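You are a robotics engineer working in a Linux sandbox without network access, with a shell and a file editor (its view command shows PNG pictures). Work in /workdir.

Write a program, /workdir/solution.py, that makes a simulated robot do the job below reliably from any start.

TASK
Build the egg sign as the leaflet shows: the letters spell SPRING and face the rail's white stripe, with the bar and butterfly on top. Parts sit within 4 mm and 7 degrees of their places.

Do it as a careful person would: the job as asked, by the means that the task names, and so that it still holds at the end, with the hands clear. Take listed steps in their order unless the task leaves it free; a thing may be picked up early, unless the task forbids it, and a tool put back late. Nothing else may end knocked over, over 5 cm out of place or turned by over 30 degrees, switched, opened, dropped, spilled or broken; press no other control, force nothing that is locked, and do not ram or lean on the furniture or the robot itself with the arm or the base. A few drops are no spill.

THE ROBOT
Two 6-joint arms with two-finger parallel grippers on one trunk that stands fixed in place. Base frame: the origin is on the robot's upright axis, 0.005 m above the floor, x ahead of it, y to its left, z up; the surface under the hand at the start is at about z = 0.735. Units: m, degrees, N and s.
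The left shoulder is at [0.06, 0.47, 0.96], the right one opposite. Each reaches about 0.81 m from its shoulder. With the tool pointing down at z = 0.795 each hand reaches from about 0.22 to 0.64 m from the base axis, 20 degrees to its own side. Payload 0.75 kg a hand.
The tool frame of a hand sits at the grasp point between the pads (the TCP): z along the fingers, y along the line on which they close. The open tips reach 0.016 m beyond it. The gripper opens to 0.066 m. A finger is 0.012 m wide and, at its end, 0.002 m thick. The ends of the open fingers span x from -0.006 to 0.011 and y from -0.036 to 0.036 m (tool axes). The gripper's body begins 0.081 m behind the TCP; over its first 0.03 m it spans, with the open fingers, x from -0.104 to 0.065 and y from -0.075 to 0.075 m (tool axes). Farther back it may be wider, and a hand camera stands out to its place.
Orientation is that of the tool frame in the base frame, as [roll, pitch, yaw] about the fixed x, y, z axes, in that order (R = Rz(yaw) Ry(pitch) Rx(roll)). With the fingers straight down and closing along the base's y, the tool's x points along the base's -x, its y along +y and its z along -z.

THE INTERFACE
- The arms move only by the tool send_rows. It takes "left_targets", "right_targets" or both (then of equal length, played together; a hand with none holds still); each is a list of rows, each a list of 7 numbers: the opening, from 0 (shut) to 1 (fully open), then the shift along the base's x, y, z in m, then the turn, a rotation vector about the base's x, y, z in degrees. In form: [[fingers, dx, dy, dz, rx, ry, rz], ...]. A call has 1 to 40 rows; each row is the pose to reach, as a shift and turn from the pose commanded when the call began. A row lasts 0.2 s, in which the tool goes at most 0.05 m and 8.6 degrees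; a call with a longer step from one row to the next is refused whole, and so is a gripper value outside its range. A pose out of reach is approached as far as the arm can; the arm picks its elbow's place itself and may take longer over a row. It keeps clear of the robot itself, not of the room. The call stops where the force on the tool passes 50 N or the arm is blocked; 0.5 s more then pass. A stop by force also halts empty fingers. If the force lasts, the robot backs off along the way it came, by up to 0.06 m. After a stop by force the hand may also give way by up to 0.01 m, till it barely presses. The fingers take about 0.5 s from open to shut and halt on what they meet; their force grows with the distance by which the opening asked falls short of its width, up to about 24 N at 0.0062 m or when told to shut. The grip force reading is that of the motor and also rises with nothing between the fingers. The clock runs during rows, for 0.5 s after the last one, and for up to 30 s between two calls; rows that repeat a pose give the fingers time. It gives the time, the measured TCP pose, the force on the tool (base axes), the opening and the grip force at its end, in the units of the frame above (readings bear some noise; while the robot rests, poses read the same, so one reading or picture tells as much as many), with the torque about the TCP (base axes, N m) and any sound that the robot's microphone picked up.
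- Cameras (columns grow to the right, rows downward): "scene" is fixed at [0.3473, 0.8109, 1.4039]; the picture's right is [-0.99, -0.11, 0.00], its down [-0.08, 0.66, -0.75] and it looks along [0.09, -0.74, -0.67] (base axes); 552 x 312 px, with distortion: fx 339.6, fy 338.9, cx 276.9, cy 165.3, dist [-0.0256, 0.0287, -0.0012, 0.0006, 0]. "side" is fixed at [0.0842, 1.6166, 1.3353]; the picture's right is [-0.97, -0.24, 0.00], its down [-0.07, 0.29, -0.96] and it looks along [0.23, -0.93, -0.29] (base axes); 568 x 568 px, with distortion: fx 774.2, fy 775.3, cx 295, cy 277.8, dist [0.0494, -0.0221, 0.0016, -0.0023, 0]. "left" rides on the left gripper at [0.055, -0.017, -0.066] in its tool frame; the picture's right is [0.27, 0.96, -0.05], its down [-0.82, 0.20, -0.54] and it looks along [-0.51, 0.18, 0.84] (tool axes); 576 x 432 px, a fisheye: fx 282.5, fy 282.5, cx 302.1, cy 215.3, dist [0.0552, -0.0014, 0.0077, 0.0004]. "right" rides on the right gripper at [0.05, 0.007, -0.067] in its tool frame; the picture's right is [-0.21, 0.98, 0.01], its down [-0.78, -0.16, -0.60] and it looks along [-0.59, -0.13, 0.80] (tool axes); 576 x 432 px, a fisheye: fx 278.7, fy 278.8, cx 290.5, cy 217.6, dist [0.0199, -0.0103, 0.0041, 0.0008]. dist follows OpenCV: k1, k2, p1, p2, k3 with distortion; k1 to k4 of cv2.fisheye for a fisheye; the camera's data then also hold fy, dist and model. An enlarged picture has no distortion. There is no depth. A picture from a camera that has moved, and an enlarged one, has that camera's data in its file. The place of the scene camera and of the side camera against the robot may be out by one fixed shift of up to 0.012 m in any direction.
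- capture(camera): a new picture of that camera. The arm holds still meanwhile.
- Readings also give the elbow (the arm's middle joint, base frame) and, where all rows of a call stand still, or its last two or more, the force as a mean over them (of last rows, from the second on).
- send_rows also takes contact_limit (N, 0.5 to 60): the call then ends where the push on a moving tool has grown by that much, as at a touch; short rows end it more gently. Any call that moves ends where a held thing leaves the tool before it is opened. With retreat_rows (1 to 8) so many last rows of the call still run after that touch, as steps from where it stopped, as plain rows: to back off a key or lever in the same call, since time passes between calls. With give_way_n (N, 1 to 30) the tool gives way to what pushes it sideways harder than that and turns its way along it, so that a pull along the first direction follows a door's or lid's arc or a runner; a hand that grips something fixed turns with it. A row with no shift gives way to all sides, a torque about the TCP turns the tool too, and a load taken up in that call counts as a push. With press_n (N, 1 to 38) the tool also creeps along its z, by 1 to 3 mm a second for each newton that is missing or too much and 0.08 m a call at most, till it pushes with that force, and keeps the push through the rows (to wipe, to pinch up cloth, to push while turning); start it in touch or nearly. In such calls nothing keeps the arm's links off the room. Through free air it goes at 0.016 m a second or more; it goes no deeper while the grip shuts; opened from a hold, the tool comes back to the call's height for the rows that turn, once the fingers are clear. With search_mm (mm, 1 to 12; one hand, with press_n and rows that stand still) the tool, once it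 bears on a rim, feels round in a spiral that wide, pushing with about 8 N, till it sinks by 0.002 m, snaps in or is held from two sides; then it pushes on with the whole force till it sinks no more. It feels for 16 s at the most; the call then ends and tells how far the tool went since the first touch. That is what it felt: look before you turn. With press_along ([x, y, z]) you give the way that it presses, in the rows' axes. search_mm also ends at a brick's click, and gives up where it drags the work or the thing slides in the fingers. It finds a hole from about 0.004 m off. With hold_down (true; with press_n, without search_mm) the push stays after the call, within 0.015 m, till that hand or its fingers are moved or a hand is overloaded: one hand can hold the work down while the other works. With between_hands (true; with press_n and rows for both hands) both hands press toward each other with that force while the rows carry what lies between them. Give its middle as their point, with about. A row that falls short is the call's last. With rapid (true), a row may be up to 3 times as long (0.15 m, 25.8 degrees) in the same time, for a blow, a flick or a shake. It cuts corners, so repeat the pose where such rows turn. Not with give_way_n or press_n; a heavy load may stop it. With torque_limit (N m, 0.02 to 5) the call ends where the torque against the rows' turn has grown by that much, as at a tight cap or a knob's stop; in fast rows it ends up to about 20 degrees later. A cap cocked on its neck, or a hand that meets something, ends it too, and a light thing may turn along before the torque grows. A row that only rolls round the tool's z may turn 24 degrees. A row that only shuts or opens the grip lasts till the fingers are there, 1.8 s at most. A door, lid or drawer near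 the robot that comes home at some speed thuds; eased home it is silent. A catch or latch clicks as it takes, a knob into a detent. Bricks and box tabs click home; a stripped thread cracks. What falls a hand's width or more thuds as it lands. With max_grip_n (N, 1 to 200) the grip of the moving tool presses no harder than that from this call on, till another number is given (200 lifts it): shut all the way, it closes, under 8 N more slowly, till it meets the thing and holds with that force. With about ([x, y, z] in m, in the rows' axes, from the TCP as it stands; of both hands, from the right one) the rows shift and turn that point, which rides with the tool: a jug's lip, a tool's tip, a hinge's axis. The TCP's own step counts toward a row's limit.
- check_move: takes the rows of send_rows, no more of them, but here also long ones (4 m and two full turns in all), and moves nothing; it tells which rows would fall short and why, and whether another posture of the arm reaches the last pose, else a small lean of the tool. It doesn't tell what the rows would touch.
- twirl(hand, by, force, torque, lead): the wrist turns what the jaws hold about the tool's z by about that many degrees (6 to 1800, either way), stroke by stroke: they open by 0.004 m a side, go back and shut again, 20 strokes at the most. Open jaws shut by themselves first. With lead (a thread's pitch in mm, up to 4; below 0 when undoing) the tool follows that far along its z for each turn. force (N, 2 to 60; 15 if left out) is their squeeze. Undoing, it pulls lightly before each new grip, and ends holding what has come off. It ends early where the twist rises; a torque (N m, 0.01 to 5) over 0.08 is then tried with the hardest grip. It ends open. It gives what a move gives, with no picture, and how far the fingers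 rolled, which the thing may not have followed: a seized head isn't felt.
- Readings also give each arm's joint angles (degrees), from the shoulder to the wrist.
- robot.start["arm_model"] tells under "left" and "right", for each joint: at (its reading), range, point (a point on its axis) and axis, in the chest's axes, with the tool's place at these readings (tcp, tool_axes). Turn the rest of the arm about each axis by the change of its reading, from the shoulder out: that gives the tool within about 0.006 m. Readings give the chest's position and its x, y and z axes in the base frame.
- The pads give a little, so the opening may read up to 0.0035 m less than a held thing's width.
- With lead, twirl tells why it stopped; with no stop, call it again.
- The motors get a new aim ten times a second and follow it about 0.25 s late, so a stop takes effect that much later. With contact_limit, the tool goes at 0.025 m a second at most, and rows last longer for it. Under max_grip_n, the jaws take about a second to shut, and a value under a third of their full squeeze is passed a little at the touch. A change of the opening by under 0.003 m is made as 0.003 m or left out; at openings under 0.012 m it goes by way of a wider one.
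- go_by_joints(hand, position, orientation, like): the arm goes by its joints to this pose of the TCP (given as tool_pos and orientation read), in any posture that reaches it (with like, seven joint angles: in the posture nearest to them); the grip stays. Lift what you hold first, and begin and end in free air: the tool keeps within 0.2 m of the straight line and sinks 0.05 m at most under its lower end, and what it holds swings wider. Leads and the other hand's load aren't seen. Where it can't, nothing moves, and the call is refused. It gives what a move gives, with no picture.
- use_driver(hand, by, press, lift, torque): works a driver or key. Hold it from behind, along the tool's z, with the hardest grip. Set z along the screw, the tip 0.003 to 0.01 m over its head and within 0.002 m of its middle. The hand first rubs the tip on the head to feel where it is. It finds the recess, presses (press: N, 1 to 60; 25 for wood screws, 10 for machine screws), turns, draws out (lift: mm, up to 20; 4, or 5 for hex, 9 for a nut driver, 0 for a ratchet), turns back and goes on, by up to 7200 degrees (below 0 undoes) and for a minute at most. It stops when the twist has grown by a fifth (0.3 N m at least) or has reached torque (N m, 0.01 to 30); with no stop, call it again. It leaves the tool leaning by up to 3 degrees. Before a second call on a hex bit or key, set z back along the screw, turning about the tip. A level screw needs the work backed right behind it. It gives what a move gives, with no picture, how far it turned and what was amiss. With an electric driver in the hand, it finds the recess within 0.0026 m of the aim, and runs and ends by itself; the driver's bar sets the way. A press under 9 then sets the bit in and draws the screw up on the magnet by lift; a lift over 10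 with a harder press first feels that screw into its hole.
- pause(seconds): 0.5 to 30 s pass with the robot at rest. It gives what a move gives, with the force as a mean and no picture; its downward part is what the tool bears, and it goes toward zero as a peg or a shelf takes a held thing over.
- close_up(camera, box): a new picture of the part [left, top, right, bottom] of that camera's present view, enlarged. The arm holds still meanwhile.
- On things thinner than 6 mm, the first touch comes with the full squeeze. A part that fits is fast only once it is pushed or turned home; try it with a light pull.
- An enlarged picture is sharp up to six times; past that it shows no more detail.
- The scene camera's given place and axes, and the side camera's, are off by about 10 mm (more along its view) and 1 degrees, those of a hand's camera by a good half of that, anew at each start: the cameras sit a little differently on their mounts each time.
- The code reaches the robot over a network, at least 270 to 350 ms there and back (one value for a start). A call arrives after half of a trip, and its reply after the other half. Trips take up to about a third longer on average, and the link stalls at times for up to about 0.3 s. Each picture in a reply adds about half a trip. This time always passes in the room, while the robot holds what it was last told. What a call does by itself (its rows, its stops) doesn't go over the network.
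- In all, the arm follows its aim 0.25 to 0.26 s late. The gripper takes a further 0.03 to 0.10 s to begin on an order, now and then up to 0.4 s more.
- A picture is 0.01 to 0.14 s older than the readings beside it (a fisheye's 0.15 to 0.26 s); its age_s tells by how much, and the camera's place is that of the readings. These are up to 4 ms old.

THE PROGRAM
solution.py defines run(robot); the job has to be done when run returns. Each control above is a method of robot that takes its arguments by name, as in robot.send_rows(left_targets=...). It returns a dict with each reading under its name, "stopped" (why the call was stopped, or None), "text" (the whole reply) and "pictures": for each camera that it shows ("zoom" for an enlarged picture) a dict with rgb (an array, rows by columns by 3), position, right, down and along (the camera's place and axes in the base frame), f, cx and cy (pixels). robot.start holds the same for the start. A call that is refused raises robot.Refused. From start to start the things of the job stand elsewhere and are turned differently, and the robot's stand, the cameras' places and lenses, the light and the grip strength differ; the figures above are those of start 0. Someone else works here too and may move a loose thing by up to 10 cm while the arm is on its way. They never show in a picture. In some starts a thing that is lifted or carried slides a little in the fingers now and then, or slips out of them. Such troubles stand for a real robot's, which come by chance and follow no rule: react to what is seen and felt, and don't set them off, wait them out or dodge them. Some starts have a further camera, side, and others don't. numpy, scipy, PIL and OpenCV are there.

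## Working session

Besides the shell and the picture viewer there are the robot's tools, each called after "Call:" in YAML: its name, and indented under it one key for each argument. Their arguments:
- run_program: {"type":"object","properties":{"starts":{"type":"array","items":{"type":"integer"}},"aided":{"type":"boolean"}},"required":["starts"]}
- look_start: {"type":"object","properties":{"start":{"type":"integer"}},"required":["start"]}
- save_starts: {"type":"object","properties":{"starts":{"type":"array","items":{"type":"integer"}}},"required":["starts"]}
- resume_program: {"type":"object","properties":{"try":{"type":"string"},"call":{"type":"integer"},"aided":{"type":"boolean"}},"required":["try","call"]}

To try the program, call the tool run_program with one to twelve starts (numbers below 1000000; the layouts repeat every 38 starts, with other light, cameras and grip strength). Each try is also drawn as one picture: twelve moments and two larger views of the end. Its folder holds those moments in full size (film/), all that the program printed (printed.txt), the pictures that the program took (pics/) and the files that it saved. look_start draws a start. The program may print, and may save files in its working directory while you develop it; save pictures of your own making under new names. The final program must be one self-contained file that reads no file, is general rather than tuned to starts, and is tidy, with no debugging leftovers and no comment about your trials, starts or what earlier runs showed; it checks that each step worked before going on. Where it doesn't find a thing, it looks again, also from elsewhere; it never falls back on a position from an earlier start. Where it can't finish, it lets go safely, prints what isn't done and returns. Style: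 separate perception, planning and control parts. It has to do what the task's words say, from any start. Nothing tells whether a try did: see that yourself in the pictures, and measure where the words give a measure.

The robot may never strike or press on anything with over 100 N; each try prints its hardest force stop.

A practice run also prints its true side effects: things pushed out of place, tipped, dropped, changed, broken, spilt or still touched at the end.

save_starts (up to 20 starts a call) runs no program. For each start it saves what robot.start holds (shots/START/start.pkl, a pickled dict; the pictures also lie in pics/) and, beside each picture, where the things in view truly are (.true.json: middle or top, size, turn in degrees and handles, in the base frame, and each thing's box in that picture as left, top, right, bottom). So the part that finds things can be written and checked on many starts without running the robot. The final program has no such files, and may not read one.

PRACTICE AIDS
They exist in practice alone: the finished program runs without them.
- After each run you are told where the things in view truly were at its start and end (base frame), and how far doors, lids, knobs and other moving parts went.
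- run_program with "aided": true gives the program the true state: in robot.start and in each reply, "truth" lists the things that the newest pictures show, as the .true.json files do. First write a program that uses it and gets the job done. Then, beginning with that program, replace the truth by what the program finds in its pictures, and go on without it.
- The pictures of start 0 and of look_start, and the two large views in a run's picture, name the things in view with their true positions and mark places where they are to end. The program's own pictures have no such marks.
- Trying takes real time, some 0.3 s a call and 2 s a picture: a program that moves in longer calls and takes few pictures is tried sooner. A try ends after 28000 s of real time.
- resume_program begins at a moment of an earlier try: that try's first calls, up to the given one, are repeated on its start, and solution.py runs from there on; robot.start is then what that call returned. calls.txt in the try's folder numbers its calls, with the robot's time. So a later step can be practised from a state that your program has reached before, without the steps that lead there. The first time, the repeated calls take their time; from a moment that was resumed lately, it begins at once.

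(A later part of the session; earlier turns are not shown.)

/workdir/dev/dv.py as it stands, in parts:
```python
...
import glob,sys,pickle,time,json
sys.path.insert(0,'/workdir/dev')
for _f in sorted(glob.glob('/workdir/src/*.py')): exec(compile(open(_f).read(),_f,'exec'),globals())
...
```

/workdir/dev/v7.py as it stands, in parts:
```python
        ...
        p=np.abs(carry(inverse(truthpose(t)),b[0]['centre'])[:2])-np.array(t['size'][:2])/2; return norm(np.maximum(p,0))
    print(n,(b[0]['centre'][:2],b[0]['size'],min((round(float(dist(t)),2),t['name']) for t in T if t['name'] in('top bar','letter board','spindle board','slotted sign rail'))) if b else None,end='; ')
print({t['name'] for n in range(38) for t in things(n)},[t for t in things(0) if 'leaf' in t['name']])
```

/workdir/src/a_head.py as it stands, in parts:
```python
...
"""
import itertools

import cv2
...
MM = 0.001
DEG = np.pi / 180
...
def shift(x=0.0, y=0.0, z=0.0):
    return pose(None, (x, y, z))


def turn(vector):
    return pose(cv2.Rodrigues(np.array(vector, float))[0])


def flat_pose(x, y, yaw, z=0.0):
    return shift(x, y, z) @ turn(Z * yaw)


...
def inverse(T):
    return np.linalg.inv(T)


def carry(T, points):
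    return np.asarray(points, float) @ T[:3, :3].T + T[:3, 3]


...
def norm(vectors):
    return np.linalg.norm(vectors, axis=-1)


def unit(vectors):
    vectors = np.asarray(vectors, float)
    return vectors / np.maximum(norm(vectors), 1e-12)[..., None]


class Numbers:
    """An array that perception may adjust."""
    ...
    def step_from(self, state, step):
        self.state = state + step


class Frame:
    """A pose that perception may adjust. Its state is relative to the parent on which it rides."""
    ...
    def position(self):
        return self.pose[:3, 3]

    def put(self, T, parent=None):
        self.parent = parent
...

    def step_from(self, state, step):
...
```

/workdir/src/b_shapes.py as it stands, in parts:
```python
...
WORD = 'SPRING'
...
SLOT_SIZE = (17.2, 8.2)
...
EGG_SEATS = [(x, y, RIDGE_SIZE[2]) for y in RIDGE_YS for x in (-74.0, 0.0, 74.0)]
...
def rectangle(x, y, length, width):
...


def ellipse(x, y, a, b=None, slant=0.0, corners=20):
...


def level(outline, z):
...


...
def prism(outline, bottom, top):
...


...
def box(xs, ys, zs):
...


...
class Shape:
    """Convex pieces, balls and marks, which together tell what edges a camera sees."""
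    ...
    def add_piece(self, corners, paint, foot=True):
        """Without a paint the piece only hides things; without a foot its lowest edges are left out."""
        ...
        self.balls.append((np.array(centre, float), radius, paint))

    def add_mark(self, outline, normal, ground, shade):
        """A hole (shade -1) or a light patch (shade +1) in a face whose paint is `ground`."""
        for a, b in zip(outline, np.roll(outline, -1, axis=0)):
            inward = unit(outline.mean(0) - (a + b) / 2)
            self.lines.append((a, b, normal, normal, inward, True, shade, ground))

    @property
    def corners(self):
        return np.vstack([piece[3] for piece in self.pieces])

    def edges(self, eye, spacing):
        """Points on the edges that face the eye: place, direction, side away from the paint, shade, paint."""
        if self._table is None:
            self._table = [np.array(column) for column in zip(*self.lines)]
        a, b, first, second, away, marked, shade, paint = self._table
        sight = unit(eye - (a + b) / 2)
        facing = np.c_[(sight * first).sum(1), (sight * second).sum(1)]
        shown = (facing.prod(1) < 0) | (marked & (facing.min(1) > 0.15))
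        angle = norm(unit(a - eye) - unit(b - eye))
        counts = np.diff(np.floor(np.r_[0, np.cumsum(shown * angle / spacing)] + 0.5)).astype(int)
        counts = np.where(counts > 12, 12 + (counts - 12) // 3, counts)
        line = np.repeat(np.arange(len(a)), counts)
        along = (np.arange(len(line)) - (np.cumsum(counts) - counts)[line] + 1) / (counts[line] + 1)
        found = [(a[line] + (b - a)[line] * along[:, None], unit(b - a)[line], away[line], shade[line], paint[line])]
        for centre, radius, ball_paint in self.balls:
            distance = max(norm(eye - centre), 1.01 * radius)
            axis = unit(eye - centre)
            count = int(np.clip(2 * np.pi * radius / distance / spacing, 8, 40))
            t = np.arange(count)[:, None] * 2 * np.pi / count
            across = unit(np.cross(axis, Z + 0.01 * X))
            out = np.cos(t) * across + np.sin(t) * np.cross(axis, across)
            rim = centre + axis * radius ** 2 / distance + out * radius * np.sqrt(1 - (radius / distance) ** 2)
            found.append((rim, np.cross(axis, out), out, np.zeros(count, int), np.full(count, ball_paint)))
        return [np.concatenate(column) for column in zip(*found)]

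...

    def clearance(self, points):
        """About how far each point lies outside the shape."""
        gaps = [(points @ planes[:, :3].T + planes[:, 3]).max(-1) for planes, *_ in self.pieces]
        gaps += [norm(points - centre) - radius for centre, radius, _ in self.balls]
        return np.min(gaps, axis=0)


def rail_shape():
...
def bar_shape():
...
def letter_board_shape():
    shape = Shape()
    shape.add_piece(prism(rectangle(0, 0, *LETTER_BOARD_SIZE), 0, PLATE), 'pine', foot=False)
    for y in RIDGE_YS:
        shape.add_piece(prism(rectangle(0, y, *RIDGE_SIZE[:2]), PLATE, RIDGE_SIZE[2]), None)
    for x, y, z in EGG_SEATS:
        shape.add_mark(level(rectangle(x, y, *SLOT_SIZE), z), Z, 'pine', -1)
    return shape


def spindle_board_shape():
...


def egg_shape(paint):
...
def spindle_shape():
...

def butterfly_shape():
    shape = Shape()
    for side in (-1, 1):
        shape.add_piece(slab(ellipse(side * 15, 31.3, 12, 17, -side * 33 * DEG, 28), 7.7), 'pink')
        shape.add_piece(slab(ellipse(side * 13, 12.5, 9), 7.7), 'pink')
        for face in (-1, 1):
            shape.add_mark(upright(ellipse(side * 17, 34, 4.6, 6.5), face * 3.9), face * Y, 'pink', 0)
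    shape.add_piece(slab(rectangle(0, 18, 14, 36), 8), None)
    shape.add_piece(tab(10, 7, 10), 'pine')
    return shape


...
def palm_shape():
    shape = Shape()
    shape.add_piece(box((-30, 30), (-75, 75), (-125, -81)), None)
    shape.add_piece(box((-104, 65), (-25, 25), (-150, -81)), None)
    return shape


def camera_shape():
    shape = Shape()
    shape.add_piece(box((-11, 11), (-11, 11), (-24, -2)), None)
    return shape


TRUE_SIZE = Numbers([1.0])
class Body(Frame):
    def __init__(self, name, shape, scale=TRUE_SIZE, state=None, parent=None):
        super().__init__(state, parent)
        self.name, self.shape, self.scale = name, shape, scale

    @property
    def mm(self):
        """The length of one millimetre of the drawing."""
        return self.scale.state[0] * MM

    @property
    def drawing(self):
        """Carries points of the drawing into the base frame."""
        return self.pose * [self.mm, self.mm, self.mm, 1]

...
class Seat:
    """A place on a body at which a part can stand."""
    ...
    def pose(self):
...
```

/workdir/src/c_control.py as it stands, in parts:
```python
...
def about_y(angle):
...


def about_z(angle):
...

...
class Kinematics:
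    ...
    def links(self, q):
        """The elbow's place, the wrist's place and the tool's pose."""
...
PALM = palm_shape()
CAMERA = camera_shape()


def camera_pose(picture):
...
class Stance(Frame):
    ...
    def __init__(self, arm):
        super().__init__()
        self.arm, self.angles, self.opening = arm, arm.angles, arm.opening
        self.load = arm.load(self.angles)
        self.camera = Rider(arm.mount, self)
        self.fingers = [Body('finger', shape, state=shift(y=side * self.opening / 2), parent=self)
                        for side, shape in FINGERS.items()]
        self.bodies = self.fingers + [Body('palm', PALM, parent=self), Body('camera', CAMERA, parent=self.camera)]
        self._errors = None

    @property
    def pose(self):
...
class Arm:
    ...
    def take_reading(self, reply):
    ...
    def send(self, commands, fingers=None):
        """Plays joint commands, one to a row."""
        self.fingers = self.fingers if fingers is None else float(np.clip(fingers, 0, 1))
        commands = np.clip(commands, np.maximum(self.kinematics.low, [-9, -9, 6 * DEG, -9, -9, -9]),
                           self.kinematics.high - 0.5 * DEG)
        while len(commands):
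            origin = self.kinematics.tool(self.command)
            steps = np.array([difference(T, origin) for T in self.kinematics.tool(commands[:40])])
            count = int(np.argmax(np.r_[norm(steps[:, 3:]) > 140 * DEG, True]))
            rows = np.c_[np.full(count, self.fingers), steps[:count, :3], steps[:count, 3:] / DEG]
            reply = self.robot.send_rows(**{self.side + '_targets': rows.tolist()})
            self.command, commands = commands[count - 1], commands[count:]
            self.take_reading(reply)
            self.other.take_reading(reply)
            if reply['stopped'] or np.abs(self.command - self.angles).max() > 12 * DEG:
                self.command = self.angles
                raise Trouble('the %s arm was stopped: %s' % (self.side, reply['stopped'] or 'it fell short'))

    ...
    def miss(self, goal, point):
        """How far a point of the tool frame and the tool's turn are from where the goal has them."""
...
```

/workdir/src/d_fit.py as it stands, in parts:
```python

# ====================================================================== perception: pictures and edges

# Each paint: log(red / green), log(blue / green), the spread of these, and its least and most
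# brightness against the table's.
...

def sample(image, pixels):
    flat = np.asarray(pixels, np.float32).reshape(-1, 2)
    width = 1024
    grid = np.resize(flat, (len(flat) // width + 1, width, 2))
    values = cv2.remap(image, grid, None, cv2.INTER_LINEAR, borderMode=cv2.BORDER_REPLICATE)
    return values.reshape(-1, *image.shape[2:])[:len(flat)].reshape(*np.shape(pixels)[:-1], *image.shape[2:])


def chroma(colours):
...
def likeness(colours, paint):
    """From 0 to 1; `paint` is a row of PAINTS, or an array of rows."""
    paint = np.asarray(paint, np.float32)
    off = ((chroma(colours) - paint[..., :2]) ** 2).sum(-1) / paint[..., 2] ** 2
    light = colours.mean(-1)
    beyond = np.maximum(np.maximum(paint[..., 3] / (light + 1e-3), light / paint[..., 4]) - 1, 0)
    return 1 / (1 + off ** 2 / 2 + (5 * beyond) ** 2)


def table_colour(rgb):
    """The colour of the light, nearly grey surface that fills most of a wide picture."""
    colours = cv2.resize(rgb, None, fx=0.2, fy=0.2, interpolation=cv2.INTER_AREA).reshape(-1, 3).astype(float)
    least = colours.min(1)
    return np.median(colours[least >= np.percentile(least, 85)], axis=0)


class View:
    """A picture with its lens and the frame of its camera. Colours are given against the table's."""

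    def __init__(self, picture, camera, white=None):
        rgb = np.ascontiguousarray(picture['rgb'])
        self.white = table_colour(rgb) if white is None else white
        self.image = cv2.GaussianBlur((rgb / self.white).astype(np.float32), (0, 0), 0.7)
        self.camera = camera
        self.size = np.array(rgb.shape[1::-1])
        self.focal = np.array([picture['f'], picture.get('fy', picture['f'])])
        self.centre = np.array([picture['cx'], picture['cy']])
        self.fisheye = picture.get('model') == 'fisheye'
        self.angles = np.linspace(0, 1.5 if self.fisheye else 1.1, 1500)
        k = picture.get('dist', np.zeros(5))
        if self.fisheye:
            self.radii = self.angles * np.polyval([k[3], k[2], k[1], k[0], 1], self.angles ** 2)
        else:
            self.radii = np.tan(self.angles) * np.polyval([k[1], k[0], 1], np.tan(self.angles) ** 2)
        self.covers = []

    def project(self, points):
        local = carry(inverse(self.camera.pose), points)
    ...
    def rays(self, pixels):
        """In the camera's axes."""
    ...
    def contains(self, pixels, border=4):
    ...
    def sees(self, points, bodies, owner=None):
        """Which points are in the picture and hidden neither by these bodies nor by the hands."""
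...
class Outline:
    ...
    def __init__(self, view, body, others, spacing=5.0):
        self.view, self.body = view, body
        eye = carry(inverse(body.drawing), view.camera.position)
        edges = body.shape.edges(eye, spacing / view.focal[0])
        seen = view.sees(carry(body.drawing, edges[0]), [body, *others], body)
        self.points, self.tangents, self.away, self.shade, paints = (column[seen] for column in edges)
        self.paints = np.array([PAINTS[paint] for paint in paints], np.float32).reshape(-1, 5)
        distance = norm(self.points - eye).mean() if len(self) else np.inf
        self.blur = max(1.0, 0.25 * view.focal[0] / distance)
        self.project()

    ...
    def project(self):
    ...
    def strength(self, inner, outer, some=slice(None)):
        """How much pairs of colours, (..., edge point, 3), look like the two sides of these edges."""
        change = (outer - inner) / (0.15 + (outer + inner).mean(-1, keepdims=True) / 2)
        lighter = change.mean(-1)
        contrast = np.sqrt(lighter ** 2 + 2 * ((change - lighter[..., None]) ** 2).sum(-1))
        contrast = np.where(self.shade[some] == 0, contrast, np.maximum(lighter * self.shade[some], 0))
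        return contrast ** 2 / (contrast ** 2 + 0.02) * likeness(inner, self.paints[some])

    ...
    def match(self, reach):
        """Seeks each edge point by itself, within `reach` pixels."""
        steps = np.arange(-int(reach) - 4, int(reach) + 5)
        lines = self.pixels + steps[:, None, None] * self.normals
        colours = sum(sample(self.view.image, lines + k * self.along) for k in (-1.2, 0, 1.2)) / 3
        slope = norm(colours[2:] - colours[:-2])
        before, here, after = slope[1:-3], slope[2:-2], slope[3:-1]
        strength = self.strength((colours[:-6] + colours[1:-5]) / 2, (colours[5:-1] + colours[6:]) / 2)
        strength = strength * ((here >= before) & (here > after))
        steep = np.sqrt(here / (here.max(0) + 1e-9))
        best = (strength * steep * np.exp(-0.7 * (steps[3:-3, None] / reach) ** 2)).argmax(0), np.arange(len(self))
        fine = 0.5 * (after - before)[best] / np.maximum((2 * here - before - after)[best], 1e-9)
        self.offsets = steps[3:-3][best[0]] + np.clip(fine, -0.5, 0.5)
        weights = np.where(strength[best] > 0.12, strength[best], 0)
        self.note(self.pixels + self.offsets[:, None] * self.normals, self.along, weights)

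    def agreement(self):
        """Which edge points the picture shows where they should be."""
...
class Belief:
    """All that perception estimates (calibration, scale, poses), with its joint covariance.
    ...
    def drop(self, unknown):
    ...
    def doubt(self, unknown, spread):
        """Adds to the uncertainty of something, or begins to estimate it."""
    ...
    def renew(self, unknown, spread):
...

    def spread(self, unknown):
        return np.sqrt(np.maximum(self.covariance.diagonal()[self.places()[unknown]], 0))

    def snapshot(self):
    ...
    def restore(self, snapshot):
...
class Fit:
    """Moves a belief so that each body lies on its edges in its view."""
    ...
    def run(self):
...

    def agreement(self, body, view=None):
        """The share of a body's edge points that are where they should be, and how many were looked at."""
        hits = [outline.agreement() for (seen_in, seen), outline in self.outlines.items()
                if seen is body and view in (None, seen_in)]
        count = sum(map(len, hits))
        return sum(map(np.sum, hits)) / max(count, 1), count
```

```bash
cd /workdir; python - <<'E'
def edit(f,*pairs):
    s=open(f).read()
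    for a,b in pairs:
        assert a in s,a
        s=s.replace(a,b)
    open(f,'w').write(s)
open('dev/ed.py','w').write('''def edit(f,*pairs):
    f='/workdir/src/'+f if '/' not in f else f
    s=open(f).read()
    for a,b in pairs:
        if isinstance(a,tuple):
            assert s.count(a[0])==1,('start',s.count(a[0]),a[0]); i=s.index(a[0]); j=s.index(a[1],i) if a[1] else len(s); s=s[:i]+b+s[j:]
        else:
            assert s.count(a)==1,(s.count(a),a); s=s.replace(a,b)
    open(f,'w').write(s)
''')
import sys; sys.path.insert(0,'dev')
from ed import edit
edit('d_fit.py',
(("# Each paint:","def sample("),'''# Each paint: log(red / green), log(blue / green), how far its hue may be off, and its least and most
# brightness against the table's. These are first guesses; each body's own paint is measured once it is found.
PAINTS = {
    'brown': (0.25, -0.26, 0.3, 0.10, 0.70),
    'pine': (0.17, -0.38, 0.3, 0.35, 1.15),
    'white': (0.03, -0.06, 0.5, 0.38, 1.60),
    'black': (0.05, -0.05, 0.9, 0.00, 0.42),
    'pink': (0.40, 0.06, 0.3, 0.28, 1.30),
    'yellow': (0.12, -0.74, 0.2, 0.28, 1.30),
    'blue': (-0.26, 0.19, 0.3, 0.28, 1.30),
    'green': (-0.24, -0.33, 0.3, 0.28, 1.30),
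    'purple': (0.19, 0.31, 0.3, 0.28, 1.30),
    'orange': (0.35, -0.43, 0.3, 0.28, 1.30),
}


'''),
("""    off = ((chroma(colours) - paint[..., :2]) ** 2).sum(-1) / paint[..., 2] ** 2
""","""    depth, hue, miss = norm(paint[..., :2]), unit(paint[..., :2]), chroma(colours) - paint[..., :2]
    off = (((miss * hue).sum(-1) / (0.06 + 0.35 * depth)) ** 2
           + ((miss[..., 0] * hue[..., 1] - miss[..., 1] * hue[..., 0]) / (0.05 + paint[..., 2] * depth)) ** 2)
"""),
("[PAINTS[paint] for paint in paints]","[paint_of(body, paint) for paint in paints]"),
("def table_colour(rgb):",'''def paint_of(body, name=None):
    name = name or body.shape.paint
    return body.paints.get(name, PAINTS[name])


def table_colour(rgb):'''),
("""        return contrast ** 2 / (contrast ** 2 + 0.02) * likeness(inner, self.paints[some])""",
"""        goes_on = 0.7 * likeness(outer, self.paints[some]) * (self.shade[some] == 0)
        return contrast ** 2 / (contrast ** 2 + 0.02) * likeness(inner, self.paints[some]) * (1 - goes_on)"""),
("strength[best] > 0.12","strength[best] > 0.1"),
(("    def __init__(self, picture, camera, white=None):","        self.size = np.array"),'''    def __init__(self, picture, camera, covers, wide=None):
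        rgb = np.ascontiguousarray(picture['rgb'])
        self.camera, self.covers = camera, covers
'''),
("""        self.covers = []

""","""        image = cv2.GaussianBlur(rgb.astype(np.float32), (0, 0), 0.7)
        self.image = image / np.float32(table_colour(rgb) if wide is None else self.exposure(image, wide))

    def exposure(self, image, wide):
        \"\"\"What the table's colour would be in this enlarged picture, judged by the wide one.\"\"\"
        pixels = np.stack(np.meshgrid(*(np.linspace(10, size - 10, 24) for size in self.size)), -1).reshape(-1, 2)
        known = sample(wide.image, wide.project(carry(self.camera.pose, self.rays(pixels))))
        light = known.mean(1) >= min(0.35, np.median(known.mean(1)))
        return np.median((sample(image, pixels)[light] + 1) / (known[light] + 0.005), axis=0)

"""))
edit('b_shapes.py',
("""    for x, y, z in EGG_SEATS:
        shape.add_mark(level(rectangle(x, y, *SLOT_SIZE), z), Z, 'pine', -1)
""",""),
("""    @property
    def corners(self):""","""    @property
    def paint(self):
        return self.lines[0][-1]

    @property
    def corners(self):"""),
("""        self.name, self.shape, self.scale = name, shape, scale
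""","""        self.name, self.shape, self.scale = name, shape, scale
        self.paints = {}

    @property
    def carrier(self):
        \"\"\"The body in whose seat this one stands.\"\"\"
        return self.parent.body if isinstance(self.parent, Seat) else None

    def rides_on(self, body):
        return self is body or (self.carrier is not None and self.carrier.rides_on(body))
"""),
("""    def clearance(self, points):
        return self.shape.clearance(carry(""","""    @property
    def corners(self):
        return carry(self.drawing, self.shape.corners)

    def clearance(self, points):
        return self.shape.clearance(carry("""),
("""    shape.add_piece(box((-104, 65), (-25, 25), (-150, -81)), None)
    return shape
""","""    shape.add_piece(box((-104, 65), (-25, 25), (-150, -81)), None)
    shape.add_piece(prism(ellipse(0, 0, 48, corners=8), -245, -120), None)
    return shape


def link_shape():
    shape = Shape()
    shape.add_piece(prism(ellipse(0, 0, 50, corners=8), -40, 320), None)
    return shape
"""))
edit('c_control.py',
("CAMERA = camera_shape()\n","CAMERA = camera_shape()\nLINK = link_shape()\n"),
("""        self._errors = None

""","""        swing, shoulder, elbow = self.angles[:3]
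        for origin, slope in ((arm.kinematics.shoulder, shoulder), (arm.kinematics.links(self.angles)[0], shoulder + elbow)):
            self.bodies.append(Body('link', LINK, state=pose(about_z(swing) @ about_y(slope), origin)))
        self._errors = None

"""),
("            self.other.take_reading(reply)\n",""))
E
cat > src/e_see.py <<'E'


# ====================================================================== perception: the things

TABLE_HEIGHT = 0.735
EGG_PAINTS = ('pink', 'yellow', 'blue', 'green', 'purple', 'orange')
CELL = 5 * MM
GRID = np.stack(np.meshgrid(np.arange(0.15, 0.95, CELL), np.arange(-0.8, 0.8, CELL), indexing='ij'), -1)
HALF_TURN = turn(Z * np.pi)


def spreads(mm, degrees):
    return np.r_[np.ones(3) * mm * MM, np.ones(3) * degrees * DEG]


def sliding(mm, degrees):
    return spreads((mm, mm, 0), (0, 0, degrees))


IN_SEAT = spreads((0.5, 0.5, 0.3), (0.7, 0.7, 2))


class World:
    """The things of the job, and which of them have a known place."""

    def __init__(self):
        self.scale = Numbers([1.0])
        self.table = Frame(shift(z=TABLE_HEIGHT))
        self.rail = Body('rail', rail_shape(), self.scale)
        self.letter_board = Body('letter board', letter_board_shape(), self.scale)
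        self.spindle_board = Body('spindle board', spindle_board_shape(), self.scale)
        self.eggs = [Body('egg ' + letter, egg_shape(paint), self.scale) for letter, paint in zip(WORD, EGG_PAINTS)]
        self.spindles = [Body('spindle %d' % number, spindle_shape(), self.scale) for number in (1, 2)]
        self.bar = Body('bar', bar_shape(), self.scale)
        self.butterfly = Body('butterfly', butterfly_shape(), self.scale)
        self.bases = [self.rail, self.letter_board, self.spindle_board]
        self.known = []

    @property
    def height(self):
        return self.table.position[2]

    def group(self, body):
        """A body and all that stands on it."""
        return [body] + [other for other in self.known if other is not body and other.rides_on(body)]

    def rests(self, body):
        """The ways in which a body may lie about, as poses over the table."""
        if body in self.bases:
            return [np.eye(4)]
        if body is self.bar:
            return [shift(z=18 * body.mm), shift(z=15 * body.mm) @ turn(X * 90 * DEG)]
        if body in self.spindles:
            return [shift(z=12 * body.mm) @ turn(X * 90 * DEG)]
        return [shift(z=8 * body.mm) @ turn(X * 90 * DEG)]


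def top_view(views, paint, height):
    """How much each cell of the grid looks like the paint at that height, and which cells are seen."""
    points = level(GRID.reshape(-1, 2), height)
    total, count = np.zeros((2, len(points)), np.float32)
    for view in views:
        seen = view.sees(points, [])
        total[seen] += likeness(sample(view.image, view.project(points[seen])), paint)
        count += seen
    return (total / np.maximum(count, 1)).reshape(GRID.shape[:2]), np.minimum(count, 1).reshape(GRID.shape[:2])


def patches(like, seen, footprint, count=3):
    """The best places for a patch of this outline in a top view, as (score, pose)."""
    planes = ConvexHull(footprint).equations
    reach = int((norm(footprint).max() + 25 * MM) / CELL)
    offsets = np.stack(np.meshgrid(*[np.arange(-reach, reach + 1) * CELL] * 2, indexing='ij'), -1)
    best, yaws = np.zeros((2, *like.shape))
    for yaw in np.linspace(0, np.pi, int(np.clip(1.3 * reach, 12, 45)), endpoint=False):
        outside = (offsets @ about_z(yaw)[:2, :2] @ planes[:, :2].T + planes[:, 2]).max(-1)
        means = []
        for mask in (outside < -1 * MM, (outside > 4 * MM) & (outside < 22 * MM)):
            kernel = np.float32(mask / mask.sum())
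            means += [cv2.filter2D(image, -1, kernel, borderType=cv2.BORDER_CONSTANT) for image in (like, seen)]
        inner, inner_seen, ring, ring_seen = np.maximum(means, 1e-3)
        score = (inner / inner_seen - ring / ring_seen) * np.sqrt(inner_seen) * (np.minimum(inner_seen, ring_seen) > 0.5)
        yaws[score > best] = yaw
        best = np.maximum(best, score)
    found = []
    for _ in range(count):
        cell = np.unravel_index(best.argmax(), best.shape)
        found.append((best[cell], flat_pose(*GRID[cell], yaws[cell])))
        best[norm(GRID - GRID[cell]) < 0.4 * reach * CELL] = 0
    return found


class Eyes:
    """Takes pictures with the hands' cameras and keeps the world and the arms' calibration up to date."""

    def __init__(self, robot, arms, world):
        self.robot, self.arms, self.world = robot, arms, world
        self.belief = Belief()
        self.belief.doubt(world.scale, [0.05])
        self.belief.doubt(world.table, spreads((0, 0, 10), (0.05, 0.05, 0)))
        for arm in arms:
            self.belief.doubt(arm.errors, np.r_[1.3, 1.0, 1.0, 4, 2, 4, 0, 0.5, 0.5, 0.3, 0.3, 0] * DEG)
            self.belief.doubt(arm.mount, spreads((4, 4, 9), 0.6))
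        self.stances = {}

    # ---- pictures

    def picture(self, arm):
        last, stance = self.stances.get(arm), arm.stance
        if last is not stance:
            self.belief.drop(last)
            self.belief.doubt(stance, spreads(0.25, 0.04))
            travel = norm(stance.angles - last.angles) if last else 0.0
            self.belief.doubt(arm.errors, np.r_[1, 1, 1, 2, 2, 2, np.zeros(6)] * 0.04 * DEG * np.sqrt(travel))
            self.stances[arm] = stance
        picture = self.robot.capture(camera=arm.side)['pictures'][arm.side]
        view = View(picture, stance.camera, stance.bodies[:3] + arm.other.stance.bodies)
        if last is None:
            self.fit([view], stance.fingers)
        return view

    def close_up(self, arm, wide, points):
        """An enlarged picture of these points, in a list; none where they are out of sight."""
        pixels = wide.project(points)
        middle = (pixels.min(0) + pixels.max(0)) / 2
        half = np.clip(np.ptp(pixels, axis=0).max() / 2 + 8, 40, 160)
        if not wide.contains(middle):
            return []
        middle = np.clip(middle, half, wide.size - half)
        reply = self.robot.close_up(camera=arm.side, box=np.r_[middle - half, middle + half].tolist())
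        return [View(reply['pictures']['zoom'], wide.camera, wide.covers, wide)]

    def pictures(self, arms, subjects=()):
        views = []
        for arm in arms:
            wide = self.picture(arm)
            views += [wide] + [view for points in subjects for view in self.close_up(arm, wide, points)]
        return views

    # ---- following what is known

    def fit(self, views, bodies):
        return Fit(self.belief, list(itertools.product(views, bodies)), self.world.known).run()

    def place(self, body, where, parent, spread):
        body.put(where, parent)
        self.belief.renew(body, spread)
        if body not in self.world.known:
            self.world.known.append(body)

    def forget(self, body):
        self.belief.drop(body)
        if body in self.world.known:
            self.world.known.remove(body)

    def update(self, views):
        """Fits the known things to new pictures, and seeks those anew that aren't where they were."""
        world = self.world
        before = self.belief.snapshot()
        fit = self.fit(views, world.known)
        loose = [body for body in world.known if body.parent is world.table]
        scores = {body: fit.agreement(world.group(body)) for body in loose}
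        amiss = [body for body, (share, count) in scores.items() if count > 50 and share < 0.68]
        if amiss:
            self.belief.restore(before)
            self.fit(views, [body for body in world.known if not any(map(body.rides_on, amiss))])
        return [body for body in amiss if not self.find(body, views, scores[body][0] + 0.1)]

    # ---- finding

    def guesses(self, body, views):
        """Poses at which a patch of the body's paint and size is seen, the likeliest first."""
        unsure = self.belief.spread(self.world.scale)[0] > 0.04
        found = []
        for rest in self.world.rests(body):
            corners = carry(rest, body.shape.corners * body.mm)
            middle = (corners.min(0) + corners.max(0))[:2] / 2
            maps = top_view(views, paint_of(body), self.world.height + np.median(corners[corners[:, 2] > 0, 2]))
            for size in (0.92, 1.0, 1.08) if unsure else (1.0,):
                found += [(score, size, [self.world.table.pose @ where @ spin @ shift(*-middle) @ rest
                                         for spin in (np.eye(4), HALF_TURN)])
                          for score, where in patches(*maps, (corners[:, :2] - middle) * size)]
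        found.sort(key=lambda guess: -guess[0])
        least = max(0.3, 0.75 * found[0][0])
        return [(size, where) for score, size, both in found[:3] if score > least for where in both]

    def find(self, body, views, least=0.0):
        """Seeks a body anywhere on the table. Tells whether it was found."""
        world = self.world
        before, old = self.belief.snapshot(), (body.state, body.parent)
        spread = sliding(10, 4) if body in world.bases else spreads(6, (12, 4, 4))
        best, best_score = None, 0
        for size, where in self.guesses(body, views):
            world.scale.state = world.scale.state * size
            body.put(where, world.table)
            self.belief.renew(body, spread)
            self.belief.tie(body, views[-1].camera, spread > 0)
            share, count = self.fit(views, world.group(body)).agreement(world.group(body))
            if share > max(least, 0.72) and count > 50 and share > best_score:
                best, best_score = self.belief.snapshot(), share
            self.belief.restore(before)
        if best is None:
            body.state, body.parent = old
            return False
        self.belief.restore(best)
        if body not in world.known:
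            world.known.append(body)
        return True

    def colours(self, views, points, bodies=()):
        return np.vstack([sample(view.image, view.project(points[view.sees(points, bodies)])) for view in views])

    def stock(self, board, parts, places, views):
        """Finds by their paints which part stands at which place of a board, and which way round the board is."""
        options = []
        for state in (board.state, board.state @ HALF_TURN):
            board.state = state
            scores = np.zeros((len(parts), len(places)))
            for (row, part), (column, place) in itertools.product(enumerate(parts), enumerate(places)):
                colours = self.colours(views, carry(Seat(board, place).pose, part.shape.core * part.mm))
                scores[row, column] = likeness(colours, paint_of(part)).sum() / max(len(colours), 1)
            rows, columns = linear_sum_assignment(-scores)
            options.append((scores[rows, columns], columns, state))
        scores, columns, board.state = max(options, key=lambda option: option[0].sum())
        self.belief.doubt(board, sliding(2, 0.5))
        if scores.min() < 0.3:
            return False
        for part, column in zip(parts, columns):
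            seat = Seat(board, places[column])
            self.place(part, seat.pose, seat, IN_SEAT)
        return True

    def learn_paint(self, body, views):
        others = [other for other in self.world.known if other is not body]
        colours = self.colours(views, carry(body.drawing, body.shape.core), others)
        paint = PAINTS[body.shape.paint]
        colours = colours[likeness(colours, paint) > 0.15]
        if len(colours) > 10 and body.shape.paint != 'white':
            lightest = 1.25 * np.percentile(colours.mean(1), 80) if body.shape.paint == 'brown' else paint[4]
            body.paints[body.shape.paint] = (*np.median(chroma(colours), axis=0), 0.1, paint[3], lightest)
E
python - <<'E'
import sys; sys.path.insert(0,'/workdir/dev')
from ed import edit
edit('b_shapes.py',("""    def edges(self, eye, spacing):""","""    @functools.cached_property
    def core(self):
        \"\"\"Points well inside the shape, at which its paint shows.\"\"\"
        low, high = self.corners.min(0), self.corners.max(0)
        points = np.random.default_rng(0).uniform(np.r_[low[:2], max(low[2], 0)], high, (4000, 3))
        return points[self.clearance(points) < -3][:60]

    def edges(self, eye, spacing):"""),
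("""    @property
    def corners(self):
        return np.vstack""","""    @functools.cached_property
    def corners(self):
        return np.vstack"""))
edit('a_head.py',("import itertools\n","import functools\nimport itertools\n"))
edit('d_fit.py',(("    def agreement(self, body, view=None):",None),'''    def agreement(self, bodies):
        """The share of these bodies' edge points that are where they should be, and how many were looked at."""
        hits = [outline.agreement() for outline in self.outlines.values() if outline.body in bodies]
        count = sum(map(len, hits))
        return sum(map(np.sum, hits)) / max(count, 1), count
'''),
("""    def spread(self, unknown):""",'''    def tie(self, body, camera, free):
        """Notes that a body's place was taken from a camera, and so is off by as much as the camera is."""
        seen = inverse(camera.pose) @ body.pose
        follows = np.eye(len(self.covariance))
        places = self.places()
        for unknown, place in places.items():
            state = unknown.state
            for column, step in zip(place, 1e-5 * np.eye(len(place)) if unknown is not body else []):
                unknown.step_from(state, step)
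                change = inverse(body.pose) @ camera.pose @ seen
                follows[places[body], column] = free * np.r_[change[:3, 3], change[[2, 0, 1], [1, 2, 0]]] / 1e-5
            unknown.state = state
        self.covariance = follows @ self.covariance @ follows.T

    def spread(self, unknown):'''))
E
```

```text
(no output)
```

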